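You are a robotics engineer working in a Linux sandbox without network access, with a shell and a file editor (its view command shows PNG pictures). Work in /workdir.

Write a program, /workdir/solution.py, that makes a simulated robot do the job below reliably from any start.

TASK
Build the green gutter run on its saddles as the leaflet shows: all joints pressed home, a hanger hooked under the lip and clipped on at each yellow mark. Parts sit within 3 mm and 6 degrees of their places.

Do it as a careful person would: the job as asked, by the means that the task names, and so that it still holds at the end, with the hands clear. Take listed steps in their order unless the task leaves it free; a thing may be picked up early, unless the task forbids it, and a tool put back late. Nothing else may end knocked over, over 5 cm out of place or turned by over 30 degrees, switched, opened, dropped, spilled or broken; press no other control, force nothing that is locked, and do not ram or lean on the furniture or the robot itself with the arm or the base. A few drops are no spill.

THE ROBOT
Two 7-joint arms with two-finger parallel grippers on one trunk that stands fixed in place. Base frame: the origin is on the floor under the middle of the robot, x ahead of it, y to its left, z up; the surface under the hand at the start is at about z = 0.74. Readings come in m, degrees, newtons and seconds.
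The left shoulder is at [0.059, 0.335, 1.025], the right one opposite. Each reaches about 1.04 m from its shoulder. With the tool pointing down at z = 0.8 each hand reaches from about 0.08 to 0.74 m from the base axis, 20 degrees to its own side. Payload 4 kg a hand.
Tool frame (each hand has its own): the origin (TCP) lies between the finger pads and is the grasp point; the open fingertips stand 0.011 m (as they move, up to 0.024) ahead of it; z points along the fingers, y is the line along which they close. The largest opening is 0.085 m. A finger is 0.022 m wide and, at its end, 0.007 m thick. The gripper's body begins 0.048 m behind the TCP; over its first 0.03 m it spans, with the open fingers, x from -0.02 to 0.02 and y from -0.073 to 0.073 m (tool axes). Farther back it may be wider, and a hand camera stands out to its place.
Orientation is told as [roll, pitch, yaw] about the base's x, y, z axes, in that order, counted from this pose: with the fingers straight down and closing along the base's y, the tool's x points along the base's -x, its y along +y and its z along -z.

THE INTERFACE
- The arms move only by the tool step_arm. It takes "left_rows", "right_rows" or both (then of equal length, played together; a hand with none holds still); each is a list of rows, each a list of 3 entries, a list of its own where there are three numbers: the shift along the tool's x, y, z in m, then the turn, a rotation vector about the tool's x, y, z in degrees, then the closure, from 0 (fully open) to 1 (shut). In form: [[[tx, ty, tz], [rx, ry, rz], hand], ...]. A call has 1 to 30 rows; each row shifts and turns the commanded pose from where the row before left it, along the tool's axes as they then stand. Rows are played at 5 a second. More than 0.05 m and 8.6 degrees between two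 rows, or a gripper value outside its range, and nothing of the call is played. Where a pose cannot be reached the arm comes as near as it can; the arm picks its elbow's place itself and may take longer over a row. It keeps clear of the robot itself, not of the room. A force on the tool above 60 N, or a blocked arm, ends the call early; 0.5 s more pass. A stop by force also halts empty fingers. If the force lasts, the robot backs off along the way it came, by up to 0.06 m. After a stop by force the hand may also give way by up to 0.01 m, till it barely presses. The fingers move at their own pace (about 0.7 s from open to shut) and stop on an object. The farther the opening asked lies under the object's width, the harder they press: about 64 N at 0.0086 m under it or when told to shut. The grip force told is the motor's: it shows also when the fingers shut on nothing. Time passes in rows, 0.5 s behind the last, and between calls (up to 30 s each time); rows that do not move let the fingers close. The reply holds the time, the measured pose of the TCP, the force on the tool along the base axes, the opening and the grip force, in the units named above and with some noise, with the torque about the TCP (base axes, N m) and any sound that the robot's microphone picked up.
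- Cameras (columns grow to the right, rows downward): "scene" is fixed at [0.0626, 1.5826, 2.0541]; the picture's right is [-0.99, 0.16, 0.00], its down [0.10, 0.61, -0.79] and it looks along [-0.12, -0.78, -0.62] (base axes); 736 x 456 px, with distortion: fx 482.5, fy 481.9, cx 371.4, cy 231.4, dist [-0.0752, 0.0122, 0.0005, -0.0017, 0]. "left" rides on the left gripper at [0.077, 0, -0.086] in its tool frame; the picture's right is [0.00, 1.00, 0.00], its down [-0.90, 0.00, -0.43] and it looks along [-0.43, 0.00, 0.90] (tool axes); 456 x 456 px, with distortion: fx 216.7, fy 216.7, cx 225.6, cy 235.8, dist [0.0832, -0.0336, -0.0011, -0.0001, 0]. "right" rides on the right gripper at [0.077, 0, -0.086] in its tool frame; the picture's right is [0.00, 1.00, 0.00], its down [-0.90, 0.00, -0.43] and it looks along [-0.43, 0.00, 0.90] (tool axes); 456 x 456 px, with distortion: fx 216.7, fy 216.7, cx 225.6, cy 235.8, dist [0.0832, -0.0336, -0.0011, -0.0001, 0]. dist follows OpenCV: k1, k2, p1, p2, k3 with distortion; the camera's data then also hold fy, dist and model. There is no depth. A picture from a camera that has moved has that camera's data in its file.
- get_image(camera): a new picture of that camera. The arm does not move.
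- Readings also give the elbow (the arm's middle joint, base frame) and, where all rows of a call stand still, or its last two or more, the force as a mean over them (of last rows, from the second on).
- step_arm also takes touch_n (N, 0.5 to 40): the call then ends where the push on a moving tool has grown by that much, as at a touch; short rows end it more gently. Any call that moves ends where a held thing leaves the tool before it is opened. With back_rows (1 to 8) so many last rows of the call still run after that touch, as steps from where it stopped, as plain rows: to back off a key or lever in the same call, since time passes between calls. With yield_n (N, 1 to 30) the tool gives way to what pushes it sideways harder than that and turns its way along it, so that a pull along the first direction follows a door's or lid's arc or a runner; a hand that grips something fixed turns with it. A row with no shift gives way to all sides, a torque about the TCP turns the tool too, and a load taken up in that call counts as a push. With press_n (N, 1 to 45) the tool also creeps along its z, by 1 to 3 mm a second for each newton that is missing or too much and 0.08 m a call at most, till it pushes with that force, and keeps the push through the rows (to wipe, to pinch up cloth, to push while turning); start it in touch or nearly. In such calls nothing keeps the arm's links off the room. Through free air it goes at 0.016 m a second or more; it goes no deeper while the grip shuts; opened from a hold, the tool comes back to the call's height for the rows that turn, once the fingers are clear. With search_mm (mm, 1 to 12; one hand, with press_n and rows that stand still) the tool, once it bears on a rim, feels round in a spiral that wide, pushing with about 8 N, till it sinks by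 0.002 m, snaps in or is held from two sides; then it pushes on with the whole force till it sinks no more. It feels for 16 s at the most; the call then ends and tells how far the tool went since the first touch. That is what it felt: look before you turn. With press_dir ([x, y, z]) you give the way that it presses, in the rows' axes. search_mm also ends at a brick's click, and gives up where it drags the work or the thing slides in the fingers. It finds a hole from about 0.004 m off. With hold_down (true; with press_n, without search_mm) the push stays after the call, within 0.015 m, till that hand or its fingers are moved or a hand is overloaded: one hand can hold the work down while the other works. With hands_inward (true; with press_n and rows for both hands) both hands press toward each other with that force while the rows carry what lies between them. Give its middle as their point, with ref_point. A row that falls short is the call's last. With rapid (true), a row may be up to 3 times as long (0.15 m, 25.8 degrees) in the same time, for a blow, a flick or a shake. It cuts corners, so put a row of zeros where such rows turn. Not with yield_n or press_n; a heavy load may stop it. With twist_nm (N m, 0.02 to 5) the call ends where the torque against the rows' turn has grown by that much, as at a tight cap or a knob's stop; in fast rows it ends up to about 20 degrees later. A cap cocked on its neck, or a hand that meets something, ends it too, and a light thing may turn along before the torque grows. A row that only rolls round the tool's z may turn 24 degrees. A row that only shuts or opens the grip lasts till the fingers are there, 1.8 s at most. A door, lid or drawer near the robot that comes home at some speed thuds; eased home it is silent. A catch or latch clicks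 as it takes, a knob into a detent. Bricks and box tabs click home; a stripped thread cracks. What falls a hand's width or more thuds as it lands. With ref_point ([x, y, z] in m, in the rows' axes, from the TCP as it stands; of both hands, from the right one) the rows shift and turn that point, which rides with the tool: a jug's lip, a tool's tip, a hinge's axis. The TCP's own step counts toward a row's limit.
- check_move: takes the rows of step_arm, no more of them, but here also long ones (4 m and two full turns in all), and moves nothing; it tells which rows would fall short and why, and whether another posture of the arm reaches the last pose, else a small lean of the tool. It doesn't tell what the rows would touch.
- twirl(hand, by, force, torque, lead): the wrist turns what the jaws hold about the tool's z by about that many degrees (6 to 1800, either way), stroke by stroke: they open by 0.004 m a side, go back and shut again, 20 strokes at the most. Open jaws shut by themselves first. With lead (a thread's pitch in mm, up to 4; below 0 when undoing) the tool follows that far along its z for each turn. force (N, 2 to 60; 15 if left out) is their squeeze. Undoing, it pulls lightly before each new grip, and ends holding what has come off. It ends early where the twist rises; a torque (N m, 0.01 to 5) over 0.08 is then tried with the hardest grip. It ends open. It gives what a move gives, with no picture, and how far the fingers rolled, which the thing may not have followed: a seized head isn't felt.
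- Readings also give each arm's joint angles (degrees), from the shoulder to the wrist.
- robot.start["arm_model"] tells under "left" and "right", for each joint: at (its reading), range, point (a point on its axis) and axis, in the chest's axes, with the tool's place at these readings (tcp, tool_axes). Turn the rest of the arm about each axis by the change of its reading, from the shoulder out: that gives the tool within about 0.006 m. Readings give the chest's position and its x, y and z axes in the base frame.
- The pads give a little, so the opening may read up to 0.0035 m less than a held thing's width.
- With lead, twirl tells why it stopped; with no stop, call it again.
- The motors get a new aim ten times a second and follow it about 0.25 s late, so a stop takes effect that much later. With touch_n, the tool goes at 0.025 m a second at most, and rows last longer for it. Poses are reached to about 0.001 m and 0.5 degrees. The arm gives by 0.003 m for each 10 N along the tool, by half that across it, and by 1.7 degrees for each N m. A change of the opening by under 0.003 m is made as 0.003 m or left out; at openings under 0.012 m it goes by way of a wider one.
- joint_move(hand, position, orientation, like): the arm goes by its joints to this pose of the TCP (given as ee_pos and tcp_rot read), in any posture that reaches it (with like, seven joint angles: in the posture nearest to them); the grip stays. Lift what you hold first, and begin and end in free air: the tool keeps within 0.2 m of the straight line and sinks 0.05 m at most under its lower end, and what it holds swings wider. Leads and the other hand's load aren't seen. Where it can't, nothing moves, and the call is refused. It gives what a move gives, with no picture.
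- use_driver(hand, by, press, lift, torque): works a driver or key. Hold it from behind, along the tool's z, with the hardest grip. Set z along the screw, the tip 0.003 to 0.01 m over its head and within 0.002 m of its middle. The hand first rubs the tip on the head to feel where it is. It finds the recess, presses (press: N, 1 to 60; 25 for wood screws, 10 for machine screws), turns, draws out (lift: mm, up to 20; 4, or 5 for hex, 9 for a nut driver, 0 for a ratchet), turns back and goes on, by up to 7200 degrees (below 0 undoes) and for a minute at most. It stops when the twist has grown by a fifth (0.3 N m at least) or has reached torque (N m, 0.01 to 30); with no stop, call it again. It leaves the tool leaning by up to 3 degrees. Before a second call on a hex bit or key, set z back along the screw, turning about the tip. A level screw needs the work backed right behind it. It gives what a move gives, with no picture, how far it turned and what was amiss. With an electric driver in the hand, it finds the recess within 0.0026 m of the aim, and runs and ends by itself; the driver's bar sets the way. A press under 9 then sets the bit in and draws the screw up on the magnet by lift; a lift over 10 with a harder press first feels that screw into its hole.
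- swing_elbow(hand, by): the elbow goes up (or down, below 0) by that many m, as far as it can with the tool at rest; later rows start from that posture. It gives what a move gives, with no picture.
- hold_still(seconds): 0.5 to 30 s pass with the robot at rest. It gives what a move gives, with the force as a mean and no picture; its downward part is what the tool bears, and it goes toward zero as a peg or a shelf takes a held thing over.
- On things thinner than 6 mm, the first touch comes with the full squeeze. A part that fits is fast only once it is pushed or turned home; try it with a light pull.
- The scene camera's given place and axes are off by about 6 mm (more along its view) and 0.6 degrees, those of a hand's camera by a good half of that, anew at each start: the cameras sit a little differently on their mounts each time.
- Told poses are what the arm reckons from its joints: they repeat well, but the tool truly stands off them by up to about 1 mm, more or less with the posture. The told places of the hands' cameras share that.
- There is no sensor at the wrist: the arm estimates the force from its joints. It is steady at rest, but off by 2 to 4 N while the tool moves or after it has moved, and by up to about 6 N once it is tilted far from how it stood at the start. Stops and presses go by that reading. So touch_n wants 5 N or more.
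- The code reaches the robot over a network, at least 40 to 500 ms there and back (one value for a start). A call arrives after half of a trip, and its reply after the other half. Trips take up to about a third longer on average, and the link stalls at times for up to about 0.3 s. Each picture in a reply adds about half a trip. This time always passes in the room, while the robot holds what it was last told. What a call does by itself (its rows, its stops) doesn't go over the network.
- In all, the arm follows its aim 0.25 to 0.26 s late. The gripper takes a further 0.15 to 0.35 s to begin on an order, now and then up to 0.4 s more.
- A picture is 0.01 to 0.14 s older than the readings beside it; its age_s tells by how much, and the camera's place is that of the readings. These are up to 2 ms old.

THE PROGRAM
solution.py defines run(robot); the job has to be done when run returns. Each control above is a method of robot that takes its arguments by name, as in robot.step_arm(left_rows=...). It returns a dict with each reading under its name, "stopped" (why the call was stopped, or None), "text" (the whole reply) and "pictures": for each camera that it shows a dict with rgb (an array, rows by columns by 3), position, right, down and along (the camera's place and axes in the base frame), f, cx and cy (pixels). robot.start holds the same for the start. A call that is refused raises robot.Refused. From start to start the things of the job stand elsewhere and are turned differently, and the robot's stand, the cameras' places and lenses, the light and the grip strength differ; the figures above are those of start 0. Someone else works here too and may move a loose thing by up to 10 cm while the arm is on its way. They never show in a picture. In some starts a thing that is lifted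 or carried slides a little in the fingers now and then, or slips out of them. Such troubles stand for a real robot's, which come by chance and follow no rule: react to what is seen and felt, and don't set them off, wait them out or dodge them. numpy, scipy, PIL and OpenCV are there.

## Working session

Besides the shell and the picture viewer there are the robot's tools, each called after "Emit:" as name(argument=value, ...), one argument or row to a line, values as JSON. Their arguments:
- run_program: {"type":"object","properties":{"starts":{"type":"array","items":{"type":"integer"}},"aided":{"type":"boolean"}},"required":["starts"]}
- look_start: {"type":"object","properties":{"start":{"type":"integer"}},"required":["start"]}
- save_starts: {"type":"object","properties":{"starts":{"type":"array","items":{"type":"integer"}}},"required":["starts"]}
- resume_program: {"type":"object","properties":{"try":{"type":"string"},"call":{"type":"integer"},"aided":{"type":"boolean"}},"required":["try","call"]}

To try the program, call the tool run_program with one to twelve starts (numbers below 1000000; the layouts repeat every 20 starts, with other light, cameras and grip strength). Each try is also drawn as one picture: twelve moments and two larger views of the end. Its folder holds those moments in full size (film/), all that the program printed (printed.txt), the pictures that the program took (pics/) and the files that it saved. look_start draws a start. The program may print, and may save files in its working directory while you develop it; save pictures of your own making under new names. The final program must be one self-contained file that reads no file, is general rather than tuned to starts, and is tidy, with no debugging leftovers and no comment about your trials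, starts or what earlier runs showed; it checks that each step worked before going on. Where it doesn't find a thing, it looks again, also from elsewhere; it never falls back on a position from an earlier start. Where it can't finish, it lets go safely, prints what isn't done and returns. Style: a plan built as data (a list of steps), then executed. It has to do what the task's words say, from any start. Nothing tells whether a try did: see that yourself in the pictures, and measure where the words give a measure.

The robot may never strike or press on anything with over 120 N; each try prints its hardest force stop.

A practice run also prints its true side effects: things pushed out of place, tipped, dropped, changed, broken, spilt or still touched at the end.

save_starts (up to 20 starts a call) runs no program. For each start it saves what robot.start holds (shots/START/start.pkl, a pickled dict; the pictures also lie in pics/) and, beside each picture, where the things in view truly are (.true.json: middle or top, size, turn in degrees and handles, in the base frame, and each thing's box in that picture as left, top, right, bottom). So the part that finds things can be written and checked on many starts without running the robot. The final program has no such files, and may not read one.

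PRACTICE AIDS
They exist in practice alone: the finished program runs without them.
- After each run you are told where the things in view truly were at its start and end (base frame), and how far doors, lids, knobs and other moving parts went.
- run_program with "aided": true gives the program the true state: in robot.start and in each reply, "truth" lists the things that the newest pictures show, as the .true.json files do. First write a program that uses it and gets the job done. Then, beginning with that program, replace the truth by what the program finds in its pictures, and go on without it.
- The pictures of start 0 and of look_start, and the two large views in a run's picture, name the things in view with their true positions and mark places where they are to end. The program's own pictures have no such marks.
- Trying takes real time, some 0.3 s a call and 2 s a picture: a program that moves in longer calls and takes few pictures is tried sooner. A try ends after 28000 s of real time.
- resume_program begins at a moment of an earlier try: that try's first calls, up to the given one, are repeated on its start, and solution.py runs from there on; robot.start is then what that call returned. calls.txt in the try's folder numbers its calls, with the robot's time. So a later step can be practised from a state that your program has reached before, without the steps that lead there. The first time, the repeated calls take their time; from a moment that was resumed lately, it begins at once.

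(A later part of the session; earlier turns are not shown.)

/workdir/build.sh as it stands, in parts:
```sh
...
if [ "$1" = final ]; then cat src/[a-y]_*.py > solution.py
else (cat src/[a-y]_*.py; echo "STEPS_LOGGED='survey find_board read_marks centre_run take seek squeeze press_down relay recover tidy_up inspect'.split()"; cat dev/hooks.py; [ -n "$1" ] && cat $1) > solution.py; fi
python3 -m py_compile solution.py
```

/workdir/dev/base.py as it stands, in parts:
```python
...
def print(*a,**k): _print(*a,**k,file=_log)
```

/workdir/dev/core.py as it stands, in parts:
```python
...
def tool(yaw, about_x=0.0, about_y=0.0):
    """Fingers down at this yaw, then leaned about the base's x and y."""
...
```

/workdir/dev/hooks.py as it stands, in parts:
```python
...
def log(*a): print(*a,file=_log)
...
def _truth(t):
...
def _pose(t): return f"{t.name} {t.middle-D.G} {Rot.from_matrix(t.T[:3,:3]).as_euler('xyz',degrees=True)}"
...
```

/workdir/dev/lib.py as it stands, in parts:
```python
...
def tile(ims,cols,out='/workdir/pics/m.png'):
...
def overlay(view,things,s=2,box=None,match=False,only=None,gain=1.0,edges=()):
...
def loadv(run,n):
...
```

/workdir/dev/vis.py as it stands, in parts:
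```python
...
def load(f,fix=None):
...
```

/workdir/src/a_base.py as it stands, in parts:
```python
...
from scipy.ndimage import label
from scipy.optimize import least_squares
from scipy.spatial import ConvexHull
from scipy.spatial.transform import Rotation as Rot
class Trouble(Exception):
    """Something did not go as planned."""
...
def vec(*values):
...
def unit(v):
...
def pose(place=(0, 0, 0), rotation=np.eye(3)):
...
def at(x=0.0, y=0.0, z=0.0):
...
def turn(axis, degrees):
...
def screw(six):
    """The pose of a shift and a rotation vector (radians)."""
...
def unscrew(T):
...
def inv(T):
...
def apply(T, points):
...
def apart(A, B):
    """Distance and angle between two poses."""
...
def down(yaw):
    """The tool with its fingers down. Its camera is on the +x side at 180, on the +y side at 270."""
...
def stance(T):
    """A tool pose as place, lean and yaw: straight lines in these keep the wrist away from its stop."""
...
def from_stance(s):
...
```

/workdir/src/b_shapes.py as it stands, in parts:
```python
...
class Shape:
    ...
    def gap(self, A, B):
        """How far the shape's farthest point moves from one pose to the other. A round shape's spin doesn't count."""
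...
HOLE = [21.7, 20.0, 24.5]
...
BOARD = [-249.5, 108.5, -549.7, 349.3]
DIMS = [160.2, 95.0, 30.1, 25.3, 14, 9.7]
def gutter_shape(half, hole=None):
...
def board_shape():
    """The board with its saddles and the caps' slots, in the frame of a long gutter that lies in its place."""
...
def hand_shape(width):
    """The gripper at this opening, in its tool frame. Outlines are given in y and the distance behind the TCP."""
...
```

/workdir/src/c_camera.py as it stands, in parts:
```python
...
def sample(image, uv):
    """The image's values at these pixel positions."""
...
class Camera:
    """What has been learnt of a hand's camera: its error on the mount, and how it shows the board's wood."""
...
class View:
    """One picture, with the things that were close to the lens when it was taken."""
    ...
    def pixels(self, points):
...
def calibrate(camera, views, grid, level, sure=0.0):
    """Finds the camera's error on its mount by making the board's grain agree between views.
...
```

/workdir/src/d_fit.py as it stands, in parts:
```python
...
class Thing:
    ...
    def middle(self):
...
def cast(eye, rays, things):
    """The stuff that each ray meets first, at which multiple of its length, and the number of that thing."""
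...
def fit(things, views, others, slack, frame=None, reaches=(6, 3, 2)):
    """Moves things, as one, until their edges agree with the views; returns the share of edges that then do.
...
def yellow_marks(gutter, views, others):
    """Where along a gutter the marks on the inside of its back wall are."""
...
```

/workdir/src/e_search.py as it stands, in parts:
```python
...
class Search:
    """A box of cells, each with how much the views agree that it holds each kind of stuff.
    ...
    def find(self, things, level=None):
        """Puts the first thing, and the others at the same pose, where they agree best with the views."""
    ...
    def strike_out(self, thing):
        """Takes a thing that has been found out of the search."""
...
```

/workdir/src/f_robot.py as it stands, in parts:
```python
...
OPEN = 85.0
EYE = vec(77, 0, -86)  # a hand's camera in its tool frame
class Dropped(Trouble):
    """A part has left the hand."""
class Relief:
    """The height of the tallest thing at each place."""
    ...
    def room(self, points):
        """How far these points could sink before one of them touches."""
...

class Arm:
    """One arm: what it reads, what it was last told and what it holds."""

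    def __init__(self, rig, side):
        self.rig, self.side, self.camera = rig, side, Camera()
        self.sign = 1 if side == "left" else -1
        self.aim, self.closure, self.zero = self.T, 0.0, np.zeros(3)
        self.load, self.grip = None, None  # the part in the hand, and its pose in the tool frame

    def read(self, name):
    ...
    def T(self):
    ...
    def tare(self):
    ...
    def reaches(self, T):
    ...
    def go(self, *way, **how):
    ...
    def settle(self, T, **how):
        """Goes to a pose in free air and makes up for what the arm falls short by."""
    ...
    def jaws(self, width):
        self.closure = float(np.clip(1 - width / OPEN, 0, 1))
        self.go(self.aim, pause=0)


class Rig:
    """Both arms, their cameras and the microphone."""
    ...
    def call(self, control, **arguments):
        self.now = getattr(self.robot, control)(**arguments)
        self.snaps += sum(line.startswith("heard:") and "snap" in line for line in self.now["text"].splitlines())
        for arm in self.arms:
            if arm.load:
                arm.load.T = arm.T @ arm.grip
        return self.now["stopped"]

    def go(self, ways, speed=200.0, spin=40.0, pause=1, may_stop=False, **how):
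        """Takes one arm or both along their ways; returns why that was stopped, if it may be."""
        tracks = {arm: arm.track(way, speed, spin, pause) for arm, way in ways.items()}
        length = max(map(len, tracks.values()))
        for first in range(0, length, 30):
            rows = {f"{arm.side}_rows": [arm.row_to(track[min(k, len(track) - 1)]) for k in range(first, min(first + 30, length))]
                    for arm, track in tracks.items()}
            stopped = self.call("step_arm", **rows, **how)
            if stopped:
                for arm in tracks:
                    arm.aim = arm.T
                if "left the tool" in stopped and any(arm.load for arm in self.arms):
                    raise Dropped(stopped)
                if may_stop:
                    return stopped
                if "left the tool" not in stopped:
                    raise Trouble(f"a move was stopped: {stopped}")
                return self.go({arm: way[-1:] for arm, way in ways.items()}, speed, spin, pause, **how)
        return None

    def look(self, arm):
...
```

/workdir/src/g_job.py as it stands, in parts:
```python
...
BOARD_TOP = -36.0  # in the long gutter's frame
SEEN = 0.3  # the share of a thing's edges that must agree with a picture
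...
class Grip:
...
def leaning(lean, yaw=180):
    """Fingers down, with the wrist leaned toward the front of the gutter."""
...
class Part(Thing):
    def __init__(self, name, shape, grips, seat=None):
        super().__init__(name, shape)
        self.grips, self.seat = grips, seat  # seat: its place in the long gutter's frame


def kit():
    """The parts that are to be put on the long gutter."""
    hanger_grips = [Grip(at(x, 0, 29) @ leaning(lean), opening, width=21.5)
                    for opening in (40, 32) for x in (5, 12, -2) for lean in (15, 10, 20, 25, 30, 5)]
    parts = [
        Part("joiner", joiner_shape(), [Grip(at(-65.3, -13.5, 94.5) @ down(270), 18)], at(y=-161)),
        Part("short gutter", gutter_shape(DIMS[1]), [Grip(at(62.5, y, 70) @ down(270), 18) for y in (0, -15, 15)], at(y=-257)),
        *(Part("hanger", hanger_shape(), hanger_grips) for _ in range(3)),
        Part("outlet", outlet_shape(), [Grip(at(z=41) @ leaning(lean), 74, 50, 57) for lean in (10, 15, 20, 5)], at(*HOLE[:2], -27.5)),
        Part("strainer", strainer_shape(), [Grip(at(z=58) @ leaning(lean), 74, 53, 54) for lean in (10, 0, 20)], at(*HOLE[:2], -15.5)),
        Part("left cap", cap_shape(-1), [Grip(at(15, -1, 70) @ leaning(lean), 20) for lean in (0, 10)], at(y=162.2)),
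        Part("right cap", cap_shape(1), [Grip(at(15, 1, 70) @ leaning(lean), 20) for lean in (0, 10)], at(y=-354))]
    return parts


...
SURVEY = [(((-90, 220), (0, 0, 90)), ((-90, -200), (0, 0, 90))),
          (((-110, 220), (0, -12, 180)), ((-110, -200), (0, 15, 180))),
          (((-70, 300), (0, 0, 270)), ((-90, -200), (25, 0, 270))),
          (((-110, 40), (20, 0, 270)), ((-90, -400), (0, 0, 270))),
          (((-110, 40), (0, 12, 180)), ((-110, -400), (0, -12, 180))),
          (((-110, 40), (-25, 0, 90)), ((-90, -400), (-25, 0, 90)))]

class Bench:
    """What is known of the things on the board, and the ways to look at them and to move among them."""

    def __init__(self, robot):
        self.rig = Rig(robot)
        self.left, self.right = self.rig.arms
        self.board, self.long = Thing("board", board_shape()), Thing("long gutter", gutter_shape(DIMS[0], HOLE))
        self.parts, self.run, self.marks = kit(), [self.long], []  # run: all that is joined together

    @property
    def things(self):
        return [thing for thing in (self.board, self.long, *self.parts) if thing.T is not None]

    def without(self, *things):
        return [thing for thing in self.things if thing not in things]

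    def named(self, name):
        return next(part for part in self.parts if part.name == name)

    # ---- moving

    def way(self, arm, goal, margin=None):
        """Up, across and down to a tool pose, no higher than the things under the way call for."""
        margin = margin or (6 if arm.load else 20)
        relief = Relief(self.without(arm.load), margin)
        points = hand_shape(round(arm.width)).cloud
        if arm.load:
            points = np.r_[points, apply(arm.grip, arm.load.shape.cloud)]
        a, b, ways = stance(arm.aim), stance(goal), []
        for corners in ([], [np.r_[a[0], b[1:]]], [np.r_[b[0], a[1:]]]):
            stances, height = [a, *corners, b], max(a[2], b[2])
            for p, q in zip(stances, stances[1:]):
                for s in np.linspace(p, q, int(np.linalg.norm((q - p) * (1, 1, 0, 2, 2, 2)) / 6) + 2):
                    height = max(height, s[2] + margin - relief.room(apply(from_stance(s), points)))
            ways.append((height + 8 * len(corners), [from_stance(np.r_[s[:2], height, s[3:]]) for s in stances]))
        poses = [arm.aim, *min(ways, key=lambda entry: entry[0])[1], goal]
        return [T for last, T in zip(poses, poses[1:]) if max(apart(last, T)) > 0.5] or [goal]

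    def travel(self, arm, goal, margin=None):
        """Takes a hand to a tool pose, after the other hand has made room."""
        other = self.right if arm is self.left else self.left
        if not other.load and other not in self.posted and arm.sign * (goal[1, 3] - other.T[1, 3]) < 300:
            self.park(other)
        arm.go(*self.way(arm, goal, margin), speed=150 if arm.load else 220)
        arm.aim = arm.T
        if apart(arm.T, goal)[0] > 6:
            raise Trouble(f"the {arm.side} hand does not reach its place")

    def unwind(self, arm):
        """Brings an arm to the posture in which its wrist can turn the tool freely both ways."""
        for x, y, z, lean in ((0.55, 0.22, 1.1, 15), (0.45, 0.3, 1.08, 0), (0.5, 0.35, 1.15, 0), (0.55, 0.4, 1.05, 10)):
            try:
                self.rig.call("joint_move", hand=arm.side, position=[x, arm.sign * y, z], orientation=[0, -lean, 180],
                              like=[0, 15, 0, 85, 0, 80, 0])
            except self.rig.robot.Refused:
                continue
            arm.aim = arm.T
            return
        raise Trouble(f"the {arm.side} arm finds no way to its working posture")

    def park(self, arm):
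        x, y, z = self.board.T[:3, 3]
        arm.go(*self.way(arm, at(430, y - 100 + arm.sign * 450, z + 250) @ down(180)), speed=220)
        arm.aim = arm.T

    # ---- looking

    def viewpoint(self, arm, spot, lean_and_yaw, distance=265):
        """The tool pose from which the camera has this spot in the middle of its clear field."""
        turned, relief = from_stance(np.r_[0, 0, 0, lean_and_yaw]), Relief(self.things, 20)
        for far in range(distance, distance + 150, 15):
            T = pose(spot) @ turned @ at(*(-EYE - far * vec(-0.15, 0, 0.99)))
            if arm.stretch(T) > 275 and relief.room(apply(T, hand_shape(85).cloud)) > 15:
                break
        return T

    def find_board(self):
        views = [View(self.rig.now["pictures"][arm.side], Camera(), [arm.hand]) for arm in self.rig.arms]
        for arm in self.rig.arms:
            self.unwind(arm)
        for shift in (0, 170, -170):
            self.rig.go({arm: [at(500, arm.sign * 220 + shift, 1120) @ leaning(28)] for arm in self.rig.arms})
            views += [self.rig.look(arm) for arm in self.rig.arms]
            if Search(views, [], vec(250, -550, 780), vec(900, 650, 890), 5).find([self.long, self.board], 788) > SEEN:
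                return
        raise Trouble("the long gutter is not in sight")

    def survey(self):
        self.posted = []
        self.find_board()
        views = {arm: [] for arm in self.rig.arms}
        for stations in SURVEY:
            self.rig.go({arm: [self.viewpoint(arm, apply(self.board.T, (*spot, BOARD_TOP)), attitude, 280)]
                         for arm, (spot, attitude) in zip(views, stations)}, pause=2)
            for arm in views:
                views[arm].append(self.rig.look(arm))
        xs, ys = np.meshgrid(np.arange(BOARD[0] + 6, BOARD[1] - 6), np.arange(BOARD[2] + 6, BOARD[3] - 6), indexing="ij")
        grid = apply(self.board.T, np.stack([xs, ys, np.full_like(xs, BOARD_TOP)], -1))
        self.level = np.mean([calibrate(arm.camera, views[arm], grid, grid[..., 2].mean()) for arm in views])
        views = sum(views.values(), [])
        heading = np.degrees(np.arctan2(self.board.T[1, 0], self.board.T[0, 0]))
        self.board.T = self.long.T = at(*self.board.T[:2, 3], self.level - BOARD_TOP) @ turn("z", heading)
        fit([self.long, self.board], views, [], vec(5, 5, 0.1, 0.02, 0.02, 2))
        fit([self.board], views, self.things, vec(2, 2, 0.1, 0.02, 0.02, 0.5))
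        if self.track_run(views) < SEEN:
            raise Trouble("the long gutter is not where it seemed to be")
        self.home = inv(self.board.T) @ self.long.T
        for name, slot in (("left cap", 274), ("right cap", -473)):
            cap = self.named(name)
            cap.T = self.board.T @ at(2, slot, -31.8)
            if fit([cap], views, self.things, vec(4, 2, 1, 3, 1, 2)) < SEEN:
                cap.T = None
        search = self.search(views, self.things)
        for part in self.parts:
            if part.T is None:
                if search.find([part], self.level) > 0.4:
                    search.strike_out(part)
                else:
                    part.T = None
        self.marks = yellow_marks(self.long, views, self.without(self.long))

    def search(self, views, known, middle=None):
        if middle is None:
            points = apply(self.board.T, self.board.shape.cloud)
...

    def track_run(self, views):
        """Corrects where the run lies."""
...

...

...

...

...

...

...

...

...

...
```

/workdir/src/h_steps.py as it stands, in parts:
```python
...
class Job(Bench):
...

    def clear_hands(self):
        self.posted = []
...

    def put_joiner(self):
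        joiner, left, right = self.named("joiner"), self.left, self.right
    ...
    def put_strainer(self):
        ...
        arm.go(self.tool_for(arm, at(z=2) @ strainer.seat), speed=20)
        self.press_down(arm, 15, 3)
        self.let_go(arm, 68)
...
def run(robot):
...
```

View /workdir/pics/m.png

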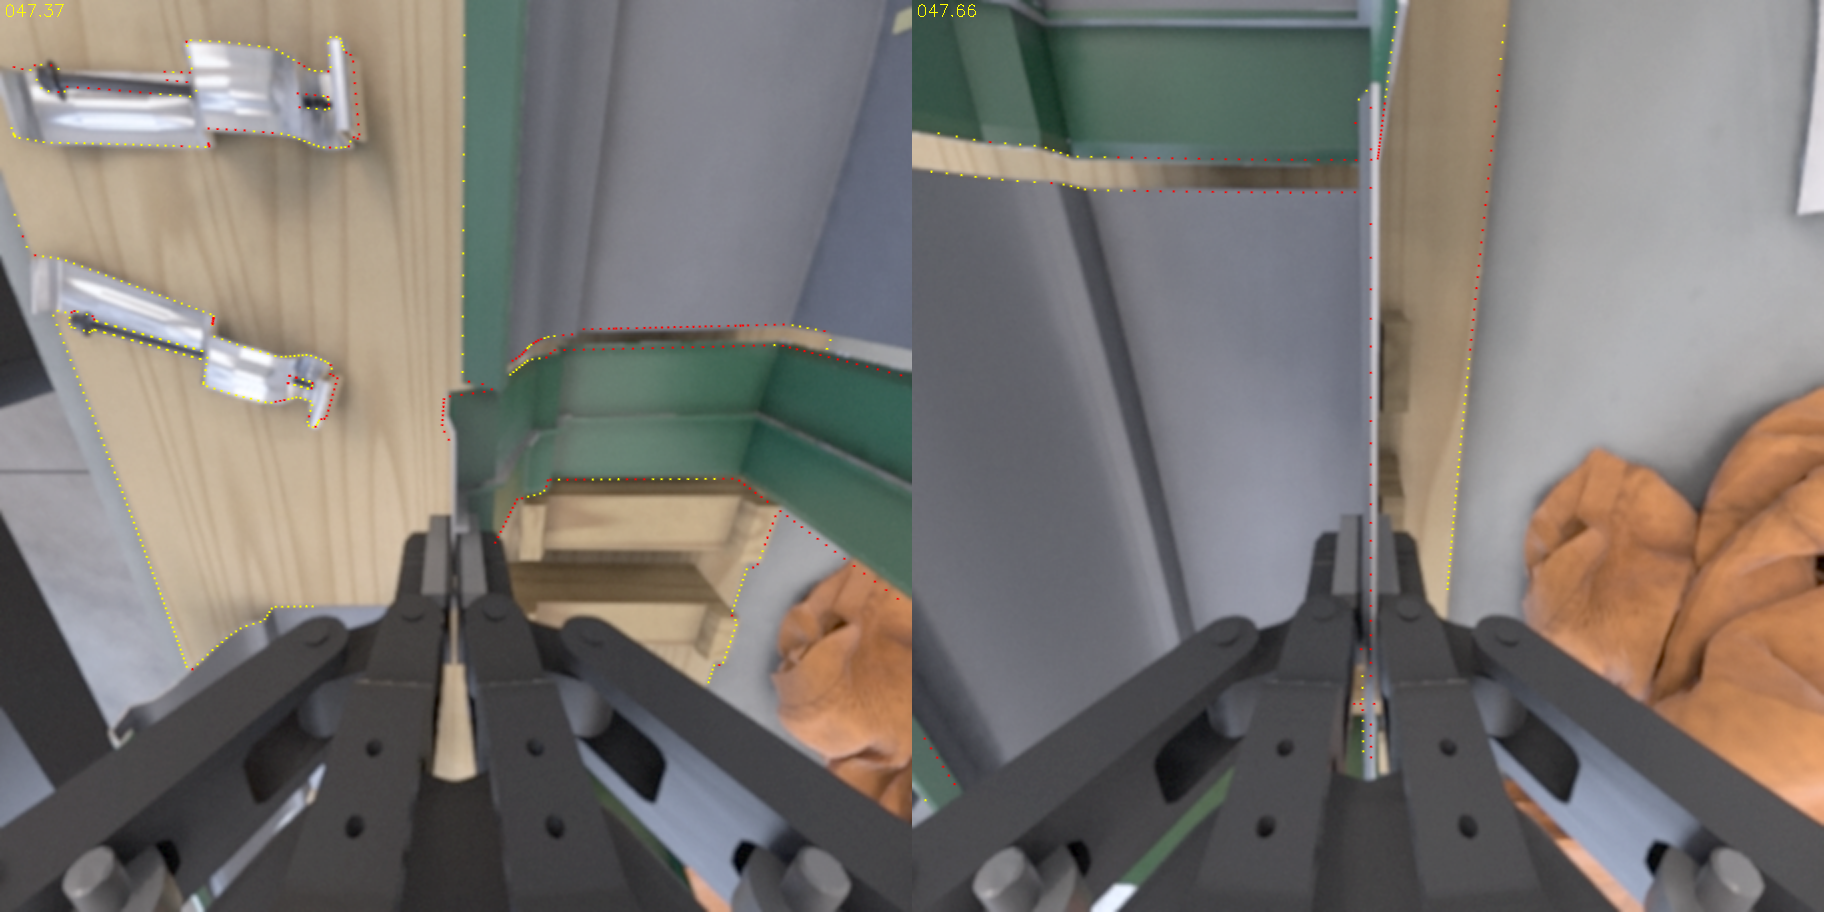

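```bash
cd /workdir; cat >> src/d_fit.py <<'E'


def edge_field(view):
    """The strength and direction of the edge at each pixel, whichever of its sides is the lighter."""
    image = cv2.GaussianBlur(view.raw_tones * np.float32((1, 1, 2)), (0, 0), 0.8)
    slope = cv2.Sobel(image, -1, 1, 0) / 8 + 1j * cv2.Sobel(image, -1, 0, 1) / 8
    doubled = np.sum(slope ** 2, axis=-1)
    doubled = doubled / (np.abs(doubled) ** 0.75 + 0.03 ** 1.5)
    return np.float32(np.dstack([doubled.real, doubled.imag]))


class Likeness:
    """How a part looked in the hand when it was gripped. Later pictures show how it has moved in the fingers."""

    def __init__(self, view, part):
        eye, (rows, columns) = view.T[:3, 3], view.rgb.shape[:2]
        rays = 100 * view.rays(np.stack(np.meshgrid(np.arange(columns), np.arange(rows)), -1))
        _, depth, owner = (a.reshape(rows, columns) for a in cast(eye, rays, [part, *view.near]))
        depth = cv2.erode(np.where(owner == 0, depth, 9), np.ones((7, 7)))
        clear = (depth < 9) & (cv2.dilate(np.uint8(owner > 0), np.ones((13, 13))) == 0)
        edges = edge_field(view)[clear]
        kept = np.argsort(-np.linalg.norm(edges, axis=1))[:2500]
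        self.points = apply(inv(part.T), eye + rays[clear.ravel()][kept] * depth[clear][kept, None])
        self.edges = edges[kept]

    def follow(self, view, part, tool):
        """Moves the part between the pads to where it matches the view; returns how well it then does."""
        field, points = edge_field(view), apply(inv(tool) @ part.T, self.points)
        fall = unit(-tool[2, [0, 2]])

        def move(x):
            slide = x[0] * fall + x[1] * vec(fall[1], -fall[0])
            return at(slide[0], 0, slide[1]) @ turn("y", x[2])

        def match(x):
            edges = sample(field, view.pixels(apply(tool @ move(x), points)))
            return np.sum(edges * self.edges) / np.linalg.norm(edges) / np.linalg.norm(self.edges)

        start = max((vec(slide, 0, 0) for slide in np.arange(-2, 16, 0.5)), key=match)
        best = minimize(lambda x: 0.02 * np.hypot(x[1], x[2]) - match(x), start, method="Nelder-Mead",
                        options={"initial_simplex": start + 0.7 * np.tri(4, 3, -1), "xatol": 0.05}).x
        part.T = tool @ move(best) @ inv(tool) @ part.T
        Likeness.info = best, [round(match(vec(s,0,0)),2) for s in range(-4,16,2)]
        return match(best)
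E
sed -i 's/from scipy.optimize import least_squares/from scipy.optimize import least_squares, minimize/' src/a_base.py
cat > dev/t7.py <<'E'
exec(open('/workdir/dev/lib.py').read())
g=Grip(at(5,0,29)@leaning(15),40)
v,th=loadv('047',99); v.load.T=v.tool@inv(g.tool); t0=time.time(); L=Likeness(v,v.load); print(time.time()-t0,len(L.points))
im=overlay(v,[],2); 
for p in v.pixels(apply(v.load.T,L.points)): cv2.circle(im,tuple((p*2+0.5).round().astype(int)),0,(0,0,255),-1)
ims=[im[200:800,300:620]]
for n in (102,104,108,112):
    v,th=loadv('047',n); v.load.T=v.tool@inv(g.tool); t0=time.time(); print(n,round(L.follow(v,v.load,v.tool),2),Likeness.info[0],np.array(Likeness.info[1]),round(time.time()-t0,2))
v,th=loadv('047',148); v.load.T=v.tool@inv(g.tool); L=Likeness(v,v.load)
for n in (150,152,155,159,183,187,190):
    v,th=loadv('047',n); v.load.T=v.tool@inv(g.tool); t0=time.time(); print(n,round(L.follow(v,v.load,v.tool),2),Likeness.info[0],np.array(Likeness.info[1]),round(time.time()-t0,2))
for n in (37,66):
    v,th=loadv('047',n); L=Likeness(v,v.load); im=overlay(v,[],1.3)
    for p in v.pixels(apply(v.load.T,L.points)): cv2.circle(im,tuple((p*1.3+0.15).round().astype(int)),0,(0,0,255),-1)
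    print(n,round(L.follow(v,v.load,v.tool),2),Likeness.info[0],np.array(Likeness.info[1])); ims.append(im)
tile(ims,3)
E
python3 dev/t7.py
```

```text
0.716935396194458 2500
102 0.98 [-0.1  -0.1  -0.03] [0.84 0.93 0.98 0.92 0.84 0.77 0.72 0.66 0.62 0.6 ] 0.04
104 0.98 [-0.07 -0.12 -0.03] [0.84 0.93 0.98 0.92 0.84 0.77 0.71 0.66 0.62 0.59] 0.04
108 0.98 [ 0.1  -0.08 -0.04] [0.85 0.92 0.97 0.92 0.83 0.77 0.71 0.65 0.62 0.59] 0.04
112 0.97 [0.02 0.04 0.  ] [0.84 0.92 0.96 0.92 0.84 0.78 0.72 0.66 0.62 0.6 ] 0.04
150 0.97 [0.06 0.21 0.07] [0.81 0.91 0.96 0.92 0.87 0.81 0.76 0.71 0.68 0.64] 0.04
152 0.97 [-0.01  0.17  0.1 ] [0.82 0.91 0.96 0.9  0.85 0.81 0.75 0.7  0.67 0.63] 0.04
155 0.95 [0.15 0.11 0.04] [0.82 0.9  0.95 0.91 0.85 0.8  0.75 0.7  0.67 0.64] 0.04
159 0.96 [-0.17  0.59  0.13] [0.82 0.89 0.9  0.87 0.86 0.82 0.78 0.73 0.7  0.66] 0.04
183 0.93 [0.41 0.42 0.08] [0.77 0.85 0.9  0.89 0.87 0.83 0.78 0.72 0.69 0.66] 0.04
187 0.93 [0.09 0.59 0.14] [0.77 0.85 0.88 0.85 0.84 0.8  0.75 0.71 0.67 0.64] 0.03
190 0.9 [0.21 0.64 0.12] [0.76 0.83 0.85 0.83 0.83 0.79 0.75 0.71 0.68 0.65] 0.03
37 1.0 [0. 0. 0.] [0.92 0.97 1.   0.97 0.92 0.87 0.83 0.8  0.76 0.73]
66 1.0 [0. 0. 0.] [0.8  0.93 1.   0.95 0.86 0.8  0.79 0.78 0.8  0.81]
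```

View /workdir/pics/m.png

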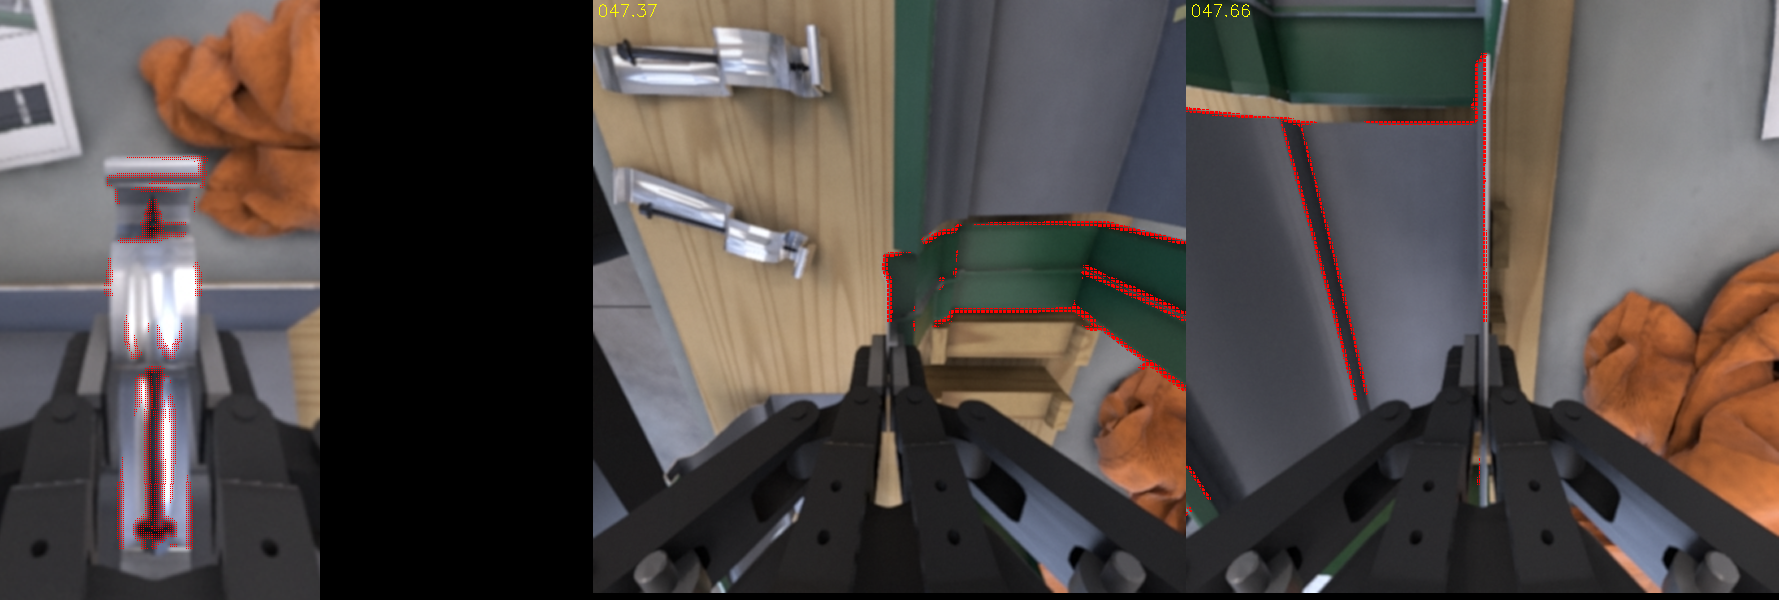

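```bash
cd /workdir; python3 - <<'E'
import re
def sub(p,a,b):
    s=open(p).read(); assert a in s,(p,a); open(p,'w').write(s.replace(a,b))
sub('src/a_base.py','import ConvexHull','import cKDTree')
sub('src/d_fit.py','slope = cv2.Sobel(image, -1, 1, 0) / 8 + 1j','slope = cv2.Sobel(image, -1, 1, 0) / 16 + 1j')
sub('src/f_robot.py','''class Arm:''','''class Room:
    """How near points come to a set of things."""

    def __init__(self, things):
        self.tree = cKDTree(np.concatenate([apply(thing.T, thing.shape.cloud) for thing in things]))

    def touches(self, points, margin):
        """The number of points that are within the margin of something."""
        return int(np.isfinite(self.tree.query(points, distance_upper_bound=margin)[0]).sum())


class Arm:''')
sub('src/f_robot.py','''        self.load, self.grip = None, None  # the part in the hand, and its pose in the tool frame
''','''        self.trail = []  # the poses it has passed since it was last in free air
        self.load = self.grip = self.likeness = None  # the part in the hand, how it was gripped, and how it looked
        self.held = None  # that part's pose in the tool frame
''')
sub('src/f_robot.py','''    @property
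    def force(self):''','''    @property
    def bulk(self):
        """Points all over the hand and what it holds, in the tool frame."""
        points = hand_shape(round(self.width)).cloud
        return np.r_[points, apply(self.held, self.load.shape.cloud)] if self.load else points

    @property
    def force(self):''')
sub('src/f_robot.py','''        self.closure = float(np.clip(1 - width / OPEN, 0, 1))
        self.go(self.aim, pause=0)
''','''        closure = float(np.clip(1 - width / OPEN, 0, 1))
        if closure != self.closure:
            self.closure = closure
            self.go(self.aim, pause=0)
''')
sub('src/f_robot.py','arm.load.T = arm.T @ arm.grip','arm.load.T = arm.T @ arm.held')
sub('src/f_robot.py','''        length = max(map(len, tracks.values()))
''','''        length = max(map(len, tracks.values()))
        for arm, way in ways.items():
            arm.trail += [arm.aim, *way[:-1]]
''')
s=open('src/g_job.py').read()
head=s[:s.index('class Bench:')]
head=head.replace('''[Grip(at(-65.3, -13.5, 94.5) @ down(270), 18)]''','''[Grip(at(-65.3, -13.5, 92.5) @ down(270), 18)]''')
head=head.replace('''[Grip(at(62.5, y, 70) @ down(270), 18) for y in (0, -15, 15)]''','''
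             [Grip(at(62.5, y, 70) @ turn("x", lean) @ down(270), 18) for lean in (0, 15) for y in (0, -30, 30)]''').replace('DIMS[1]), \n','DIMS[1]),\n')
head=head.replace('''@ leaning(lean), 74, 50, 57) for lean in (10, 15, 20, 5)]''','''@ leaning(lean), 72, 50, 57) for lean in (10, 0, 20)]''')
head=head.replace('''        self.grips, self.seat = grips, seat  # seat: its place in the long gutter's frame
''','''        self.grips, self.seat = grips, seat  # seat: its place in the long gutter's frame

    def twins(self):
        """The poses that are the same as the one it has."""
        return [self.T @ turn("z", spin) for spin in range(0, 360, 15 if self.shape.round else 360)]
''')
body='''class Bench:
    """What is known of the things on the board, and the ways to look at them and to move among them."""

    def __init__(self, robot):
        self.rig = Rig(robot)
        self.left, self.right = self.rig.arms
        self.board, self.long = Thing("board", board_shape()), Thing("long gutter", gutter_shape(DIMS[0], HOLE))
        self.parts, self.run = kit(), [self.long]  # run: all that is joined together
        self.home = None  # the long gutter's place in the board's frame
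        self.posted = []  # hands that stand at the run to back it

    @property
    def things(self):
        return [thing for thing in (self.board, self.long, *self.parts) if thing.T is not None]

    @property
    def level(self):
        return self.board.T[2, 3] + BOARD_TOP

    def without(self, *things):
        return [thing for thing in self.things if thing not in things]

    def named(self, name):
        return next(part for part in self.parts if part.name == name)

    # ---- moving

    def way(self, arm, goal):
        """Up, across and down to a tool pose, no higher than the things under the way call for."""
        margin = 6 if arm.load else 16
        relief, points = Relief(self.without(arm.load), margin), arm.bulk
        a, b, ways = stance(arm.aim), stance(goal), []
        for corners in ([], [np.r_[a[0], b[1:]]], [np.r_[b[0], a[1:]]]):
            stances, height = [a, *corners, b], max(a[2], b[2])
            for p, q in zip(stances, stances[1:]):
                for s in np.linspace(p, q, int(np.linalg.norm((q - p) * (1, 1, 0, 2, 2, 2)) / 6) + 2):
                    height = max(height, s[2] + margin - relief.room(apply(from_stance(s), points)))
            ways.append((height + 8 * len(corners), [from_stance(np.r_[s[:2], height, s[3:]]) for s in stances]))
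        poses = [arm.aim, *min(ways, key=lambda entry: entry[0])[1], goal]
        return [T for last, T in zip(poses, poses[1:]) if max(apart(last, T)) > 0.5] or [goal]

    def travel(self, arm, goal):
        """Takes a hand to a tool pose in free air, after the other hand has made room."""
        other = self.right if arm is self.left else self.left
        if not other.load and other not in self.posted and arm.sign * (goal[1, 3] - other.T[1, 3]) < 300:
            self.park(other)
        try:
            arm.go(*self.way(arm, goal), speed=150 if arm.load else 220)
        finally:
            arm.aim, arm.trail = arm.T, []
        if apart(arm.T, goal)[0] > 8:
            raise Trouble(f"the {arm.side} hand does not reach its place")

    def unwind(self, arm):
        """Brings an arm to the posture in which its wrist can turn the tool freely both ways."""
        for x, y, z, lean in ((0.55, 0.22, 1.1, 15), (0.45, 0.3, 1.08, 0), (0.5, 0.35, 1.15, 0), (0.55, 0.4, 1.05, 10)):
            try:
                self.rig.call("joint_move", hand=arm.side, position=[x, arm.sign * y, z], orientation=[0, -lean, 180],
                              like=[0, 15, 0, 85, 0, 80, 0])
            except self.rig.robot.Refused:
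                continue
            arm.aim = arm.T
            return
        raise Trouble(f"the {arm.side} arm finds no way to its working posture")

    def park(self, arm):
        x, y, z = self.board.T[:3, 3]
        arm.go(*self.way(arm, at(430, y - 100 + arm.sign * 450, z + 250) @ down(180)), speed=220)
        arm.aim, arm.trail = arm.T, []

    def raise_hands(self):
        self.posted = []
        self.rig.go({arm: [at(z=max(0, self.level + 175 - arm.T[2, 3])) @ arm.aim] for arm in self.rig.arms}, speed=150)
        for arm in self.rig.arms:
            arm.aim, arm.trail = arm.T, []

    def withdraw(self, arm, by=70):
        arm.aim = arm.T
        arm.go(arm.aim @ at(z=-by), speed=100)
        arm.trail = []

    # ---- looking

    def viewpoint(self, arm, spot, lean_and_yaw, distance=265):
        """A tool pose, as near as can be to this lean, from which the camera has a spot in the middle of its clear field."""
        relief = Relief(self.things, 20)
        changes = [(x, y, far) for x in range(-30, 31, 10) for y in range(-30, 31, 10) for far in range(0, 150, 15)]
        for x, y, far in sorted(changes, key=lambda change: np.hypot(*change[:2]) + change[2] / 5):
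            T = from_stance(np.r_[spot, vec(x, y, 0) + lean_and_yaw]) @ at(*(-EYE - (distance + far) * vec(-0.15, 0, 0.99)))
            if arm.reaches(T) and relief.room(apply(T, hand_shape(85).cloud)) > 15:
                return T
        raise Trouble(f"the {arm.side} hand cannot look there")

    def find_board(self):
        views = [View(self.rig.now["pictures"][arm.side], Camera(), [arm.hand]) for arm in self.rig.arms]
        for arm in self.rig.arms:
            self.unwind(arm)
        for shift in (0, 170, -170):
            self.rig.go({arm: [at(500, arm.sign * 220 + shift, 1120) @ leaning(28)] for arm in self.rig.arms})
            views += [self.rig.look(arm) for arm in self.rig.arms]
            if Search(views, [], vec(250, -550, 780), vec(900, 650, 890), 5).find([self.long, self.board], 788) > SEEN:
                return
        raise Trouble("the long gutter is not in sight")

    def survey(self):
        self.find_board()
        views = {arm: [] for arm in self.rig.arms}
        for stations in SURVEY:
            self.rig.go({arm: [self.viewpoint(arm, apply(self.board.T, (*spot, BOARD_TOP)), attitude, 280)]
                         for arm, (spot, attitude) in zip(views, stations)}, pause=2)
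            for arm in views:
                views[arm].append(self.rig.look(arm))
        xs, ys = np.meshgrid(np.arange(BOARD[0] + 6, BOARD[1] - 6), np.arange(BOARD[2] + 6, BOARD[3] - 6), indexing="ij")
        grid = apply(self.board.T, np.stack([xs, ys, np.full_like(xs, BOARD_TOP)], -1))
        level = np.mean([calibrate(arm.camera, views[arm], grid, self.level) for arm in views])
        views = sum(views.values(), [])
        heading = np.degrees(np.arctan2(self.board.T[1, 0], self.board.T[0, 0]))
        self.board.T = self.long.T = at(*self.board.T[:2, 3], level - BOARD_TOP) @ turn("z", heading)
        fit([self.long, self.board], views, [], vec(5, 5, 0.01, 0.001, 0.001, 2))
        fit([self.board], views, self.things, vec(2, 2, 0.01, 0.001, 0.001, 0.5))
        if self.track_run(views) < SEEN:
            raise Trouble("the long gutter is not where it seemed to be")
        self.home = inv(self.board.T) @ self.long.T
        for name, slot in (("left cap", 274), ("right cap", -473)):
            cap = self.named(name)
            cap.T = self.board.T @ at(2, slot, -31.8)
            if fit([cap], views, self.things, vec(4, 2, 1, 3, 1, 2)) < SEEN:
                cap.T = None
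        search = self.search(views, self.things)
        for part in self.parts:
            if part.T is None:
                if search.find([part], self.level) > 0.4:
                    search.strike_out(part)
                else:
                    part.T = None
        self.marks = yellow_marks(self.long, views, self.without(self.long))
        for arm in self.rig.arms:
            arm.trail = []

    def search(self, views, known, middle=None):
        if middle is None:
            points = apply(self.board.T, self.board.shape.cloud)
            return Search(views, known, points.min(axis=0) - (30, 30, 0), points.max(axis=0) + (30, 30, 60))
        return Search(views, known, np.r_[middle[:2] - 190, self.level - 15], np.r_[middle[:2] + 190, self.level + 160])

    def track_run(self, views):
        """Corrects where the run lies on its saddles."""
        before = [thing.T for thing in self.run]
        agree = fit(self.run, views, self.things, vec(1.5, 2.5, 0.01, 0.001, 0.001, 0.3), self.long.T @ at(20, -80, 0))
        if agree < SEEN:
            for thing, T in zip(self.run, before):
                thing.T = T
        return agree

    def sight(self, arm):
        """Looks at what a hand holds, which may have slid in the fingers, and at the run."""
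        view, part = self.rig.look(arm), arm.load
        if arm.likeness.follow(view, part, arm.T) < 0.45:
            raise Dropped(f"the {part.name} is not seen in the hand")
        arm.held = inv(arm.T) @ part.T
        self.track_run([view])

    def seek(self, part):
        """Looks for a part around where it was, then all over the board."""
        places = [] if part.T is None else [part.middle]
        places += [apply(self.board.T, (-70, y, 0)) for y in (250, 30, -200, -420)]
        part.T = None
        for place in places:
            arm = self.left if place[1] > 0 else self.right
            arm.jaws(OPEN)
            views = []
            for attitude in ((15, 0, 270), (0, -10, 180), (-15, 0, 90)):
                self.travel(arm, self.viewpoint(arm, np.r_[place[:2], self.level], attitude))
                views.append(self.rig.look(arm))
            self.track_run(views)
            search = self.search(views, self.things, place)
            if search.find([part], self.level) > 0.45 or search.find([part]) > 0.4:
                return
            part.T = None
        raise Trouble(f"the {part.name} is not in sight")

    # ---- taking and carrying

    def fits(self, room, T, grip):
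        """Whether the hand has room to come in along its fingers to a tool pose, and to shut there."""
        sweep = [(grip.width, 0), *((grip.opening, back) for back in (0, 15, 30, 50, 75, 110))]
        return not any(room.touches(apply(T @ at(z=-back), hand_shape(round(width)).cloud), 3) for width, back in sweep)

    def choose(self, parts, arms, places):
        """A part, hand and grip with room to take the part and reach to bring it to these places on the run."""
        options = []
        for part in parts:
            for rank, grip in enumerate(part.grips):
                for twin in part.twins():
                    T = twin @ grip.tool
                    poses = [T, T @ at(z=-50), *(self.long.T @ place @ grip.tool for place in places)]
                    swing = apart(T, poses[-1])[1]
                    options += [(rank + max(map(arm.stretch, poses)) / 30 + swing / 30, part, twin, arm, grip)
                                for arm in arms if all(map(arm.reaches, poses))]
        rooms = {part: Room(self.without(part)) for part in parts}
        for _, part, twin, arm, grip in sorted(options, key=lambda option: option[0]):
            if self.fits(rooms[part], twin @ grip.tool, grip):
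                part.T = twin
                return part, arm, grip
        raise Trouble(f"there is no way to take the {parts[0].name}")

    def pick(self, part, arm, grip):
        """Takes a last look at a part and grips it. Returns False if it is no longer where it was."""
        arm.jaws(OPEN)
        relief, points = Relief(self.things, 8), hand_shape(85).cloud
        backs = [at(z=-back) for back in range(45, 250, 15)]
        back = next((B for B in backs if relief.room(apply(part.T @ grip.tool @ B, points)) > 12), backs[-1])
        self.travel(arm, part.T @ grip.tool @ back)
        before = part.T
        if fit([part], [self.rig.look(arm)], self.things, vec(4, 4, 0.3, 0.3, 0.3, 4), reaches=(9, 5, 3, 2)) < SEEN:
            part.T = before
            self.seek(part)
            return False
        if part.shape.round:
            part.T = spun_like(part.T, before)
        if part.shape.gap(before, part.T) > 5:
            return False
        T = part.T @ grip.tool
        arm.jaws(grip.opening)
        arm.settle(T @ backs[0], speed=80)
        if arm.go(T, touch_n=14, may_stop=True):
            raise Trouble(f"the fingers met something at the {part.name}")
        arm.jaws(grip.shut)
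        if abs(arm.width - grip.width) > 3.5:
            arm.jaws(grip.opening)
            raise Trouble(f"the fingers missed the {part.name}")
        off = unscrew(inv(arm.T) @ T) * (1, 0, 1, 0, 1, 0)  # the pads centre the part and turn it square to them
        arm.load, arm.grip, arm.held = part, grip, screw(off) @ inv(grip.tool)
        part.T = arm.T @ arm.held
        arm.likeness, arm.trail = Likeness(self.rig.look(arm), part), []
        return True

    def take(self, parts, arms, places):
        """Takes one of these parts so that it can be brought to these places; returns the hand that has it."""
        for _ in range(6):
            for arm in arms:
                if arm.load in parts:
                    return arm
            for part in parts:
                if part.T is None:
                    self.seek(part)
            self.pick(*self.choose(parts, arms, places))
        raise Trouble(f"the {parts[0].name} does not stay in its place")

    def tool_for(self, arm, place):
        """The tool pose that has the held part at this place in the long gutter's frame."""
        return self.long.T @ place @ inv(arm.held)

    def bring(self, arm, place):
        """Carries the held part to a place by the run, and sets it there by sight."""
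        self.travel(arm, self.tool_for(arm, place))
        self.aim_at(arm, place)

    def aim_at(self, arm, place):
        for _ in range(3):
            self.sight(arm)
            off = arm.load.shape.gap(arm.load.T, self.long.T @ place)
            arm.aim = arm.T
            arm.settle(self.tool_for(arm, place), speed=30, spin=10)
            if off < 3:
                break
        arm.tare()

    def let_go(self, arm, opening=None):
        arm.load = None
        arm.jaws(opening or arm.grip.opening)


def spun_like(T, other):
    """A round part's pose, spun about its axis to face the same way as the other pose."""
    x = inv(T)[:3, :3] @ other[:3, 0]
    return T @ turn("z", np.degrees(np.arctan2(x[1], x[0])))
'''
open('src/g_job.py','w').write(head+body)
s=open('src/h_steps.py').read()
a=s.index('    def clear_hands'); b=s.index('    def put_joiner'); s=s[:a]+s[b:]
s=s.replace('clear_hands','raise_hands')
open('src/h_steps.py','w').write(s)
s=open('dev/hooks.py').read()
s+='''
_follow=Likeness.follow
def follow(self,view,part,tool):
    r=_follow(self,view,part,tool); log(f"     follow {r:.2f} {Likeness.info[0]} {_pose(part)} {_truth(part)}"); return r
Likeness.follow=follow
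'''
open('dev/hooks.py','w').write(s)
E
sed -i 's/self.press_down(arm, 15, 3)/self.press_down(arm, 45, 4)/' src/h_steps.py
./build.sh
```

```text
(no output)
```

Emit:
run_program(
  starts=[21,22],
  aided=true,
)

```text
start 21: the program ran to its end; ended at 457 s after 283 calls; force stops 0; side effects: run left is still touched; run short is still touched; picture: runs/048_start21/film.png
truly, at the start (base frame, m): long green gutter middle [0.571, 0.2, 0.833], turned -90.0 degrees; hidden hanger middle [0.373, 0.203, 0.773], turned -107.0 degrees; hidden hanger middle [0.407, 0.115, 0.773], turned -90.0 degrees; hidden hanger middle [0.388, 0.031, 0.773], turned -112.0 degrees; wire leaf strainer middle [0.41, 0.39, 0.789], turned 90.0 degrees; green slip joiner middle [0.407, -0.056, 0.799], turned 0.0 degrees; short green gutter middle [0.407, -0.23, 0.797], turned 0.0 degrees; green left-hand end cap middle [0.572, 0.467, 0.8], turned -180.0 degrees; green right-hand end cap middle [0.572, -0.265, 0.8], turned 0.0 degrees; drop outlet middle [0.416, 0.312, 0.768], turned 71.0 degrees; clip middle [0.434, 0.185, 0.774], turned to -6.0 degrees (shut -6.0, open 25.0); gutter kit board middle [0.5, 0.1, 0.768], turned -90.0 degrees
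truly, at the end (base frame, m): long green gutter middle [0.572, 0.194, 0.833], turned -90.0 degrees; hidden hanger middle [0.575, 0.118, 0.871], turned -90.0 degrees; hidden hanger middle [0.574, 0.309, 0.871], turned -90.0 degrees; hidden hanger middle [0.576, -0.069, 0.87], turned -90.0 degrees; wire leaf strainer middle [0.593, 0.214, 0.81], turned 86.0 degrees; green slip joiner middle [0.572, 0.033, 0.831], turned 0.0 degrees; short green gutter middle [0.573, -0.063, 0.833], turned 0.0 degrees; green left-hand end cap middle [0.577, 0.363, 0.844], turned 179.0 degrees; green right-hand end cap middle [0.572, -0.265, 0.8], turned 0.0 degrees; drop outlet middle [0.593, 0.214, 0.777], turned 46.0 degrees; clip middle [0.637, 0.31, 0.872], turned to -3.9 degrees (shut -6.0, open 25.0); orange crew t-shirt middle [0.833, -0.203, 0.784], its own corners (two of the hem, then the upper outer ends) [[0.927, -0.195, 0.743], [0.823, -0.222, 0.742], [0.914, -0.074, 0.752], [0.902, -0.262, 0.741]], the middle of its top edge [0.723, -0.171, 0.744], 12% lying open; gutter kit board middle [0.5, 0.1, 0.768], turned -90.0 degrees; gutter leaflet middle [0.848, 0.221, 0.873], turned -78.0 degrees; folded crew t-shirt middle [0.716, -0.509, 0.749], turned -91.0 degrees; folded crew t-shirt middle [0.699, -0.514, 0.769], turned -89.0 degrees
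truly, parts that move: clip turns from -6 (shut) to 25 (open) degrees: -6 at the start, -6 to 2.3 on the way, -3.9 at the end; clip turns from -6 (shut) to 25 (open) degrees: -6 at the start, -6 to -6 on the way, -6 at the end; clip turns from -6 (shut) to 25 (open) degrees: -6 at the start, -6 to -6 on the way, -6 at the end; clip turns from -6 (shut) to 25 (open) degrees: -6 at the start, -6 to -6 on the way, -6 at the end; clip turns from -6 (shut) to 25 (open) degrees: -6 at the start, -6 to -6 on the way, -6 at the end; clip turns from -6 (shut) to 25 (open) degrees: -6 at the start, -6 to -6 on the way, -6 at the end; clip turns from -6 (shut) to 25 (open) degrees: -6 at the start, -6 to -6 on the way, -6 at the end; clip turns from -6 (shut) to 25 (open) degrees: -3.1 at the start, -3.2 to -3.1 on the way, -3.2 at the end
not done: put_cap ('left',) the left cap does not snap

start 22: the program ran to its end; ended at 204 s after 103 calls; force stops 0; side effects: none; picture: runs/048_start22/film.png
truly, at the start (base frame, m): long green gutter middle [0.67, 0.05, 0.833], turned -90.0 degrees; hidden hanger middle [0.507, 0.04, 0.773], turned -90.0 degrees; hidden hanger middle [0.507, -0.035, 0.773], turned -90.0 degrees; hidden hanger middle [0.507, -0.11, 0.773], turned -90.0 degrees; wire leaf strainer middle [0.482, 0.338, 0.789], turned -93.0 degrees; green slip joiner middle [0.507, -0.206, 0.799], turned 0.0 degrees; short green gutter middle [0.507, -0.38, 0.797], turned 0.0 degrees; green left-hand end cap middle [0.672, 0.318, 0.8], turned -180.0 degrees; green right-hand end cap middle [0.672, -0.415, 0.8], turned 0.0 degrees; drop outlet middle [0.58, 0.152, 0.768], turned 6.0 degrees; gutter kit board middle [0.6, -0.05, 0.768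], turned -90.0 degrees
truly, at the end (base frame, m): long green gutter middle [0.672, 0.052, 0.833], turned -90.0 degrees; hidden hanger middle [0.508, 0.04, 0.773], turned -90.0 degrees; hidden hanger middle [0.507, -0.035, 0.773], turned -90.0 degrees; hidden hanger middle [0.507, -0.11, 0.773], turned -90.0 degrees; wire leaf strainer middle [0.482, 0.338, 0.789], turned -93.0 degrees; green slip joiner middle [0.672, -0.109, 0.831], turned 0.0 degrees; short green gutter middle [0.672, -0.205, 0.833], turned 0.0 degrees; green left-hand end cap middle [0.672, 0.318, 0.8], turned -180.0 degrees; green right-hand end cap middle [0.672, -0.415, 0.8], turned 0.0 degrees; drop outlet middle [0.58, 0.152, 0.768], turned 6.0 degrees; clip middle [0.57, -0.11, 0.774], turned to -6.0 degrees (shut -6.0, open 25.0); gutter kit board middle [0.6, -0.05, 0.768], turned -90.0 degrees
truly, parts that move: clip turns from -6 (shut) to 25 (open) degrees: -6 at the start, -6 to -6 on the way, -6 at the end; clip turns from -6 (shut) to 25 (open) degrees: -6 at the start, -6 to -6 on the way, -6 at the end; clip turns from -6 (shut) to 25 (open) degrees: -6 at the start, -6 to -6 on the way, -6 at the end; clip turns from -6 (shut) to 25 (open) degrees: -6 at the start, -6 to -6 on the way, -6 at the end; clip turns from -6 (shut) to 25 (open) degrees: -6 at the start, -6 to -6 on the way, -6 at the end
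not done: put_hanger (0,) stopped in row 7 (right hand): the held thing left the tool; the commanded pose is now the measured one
```

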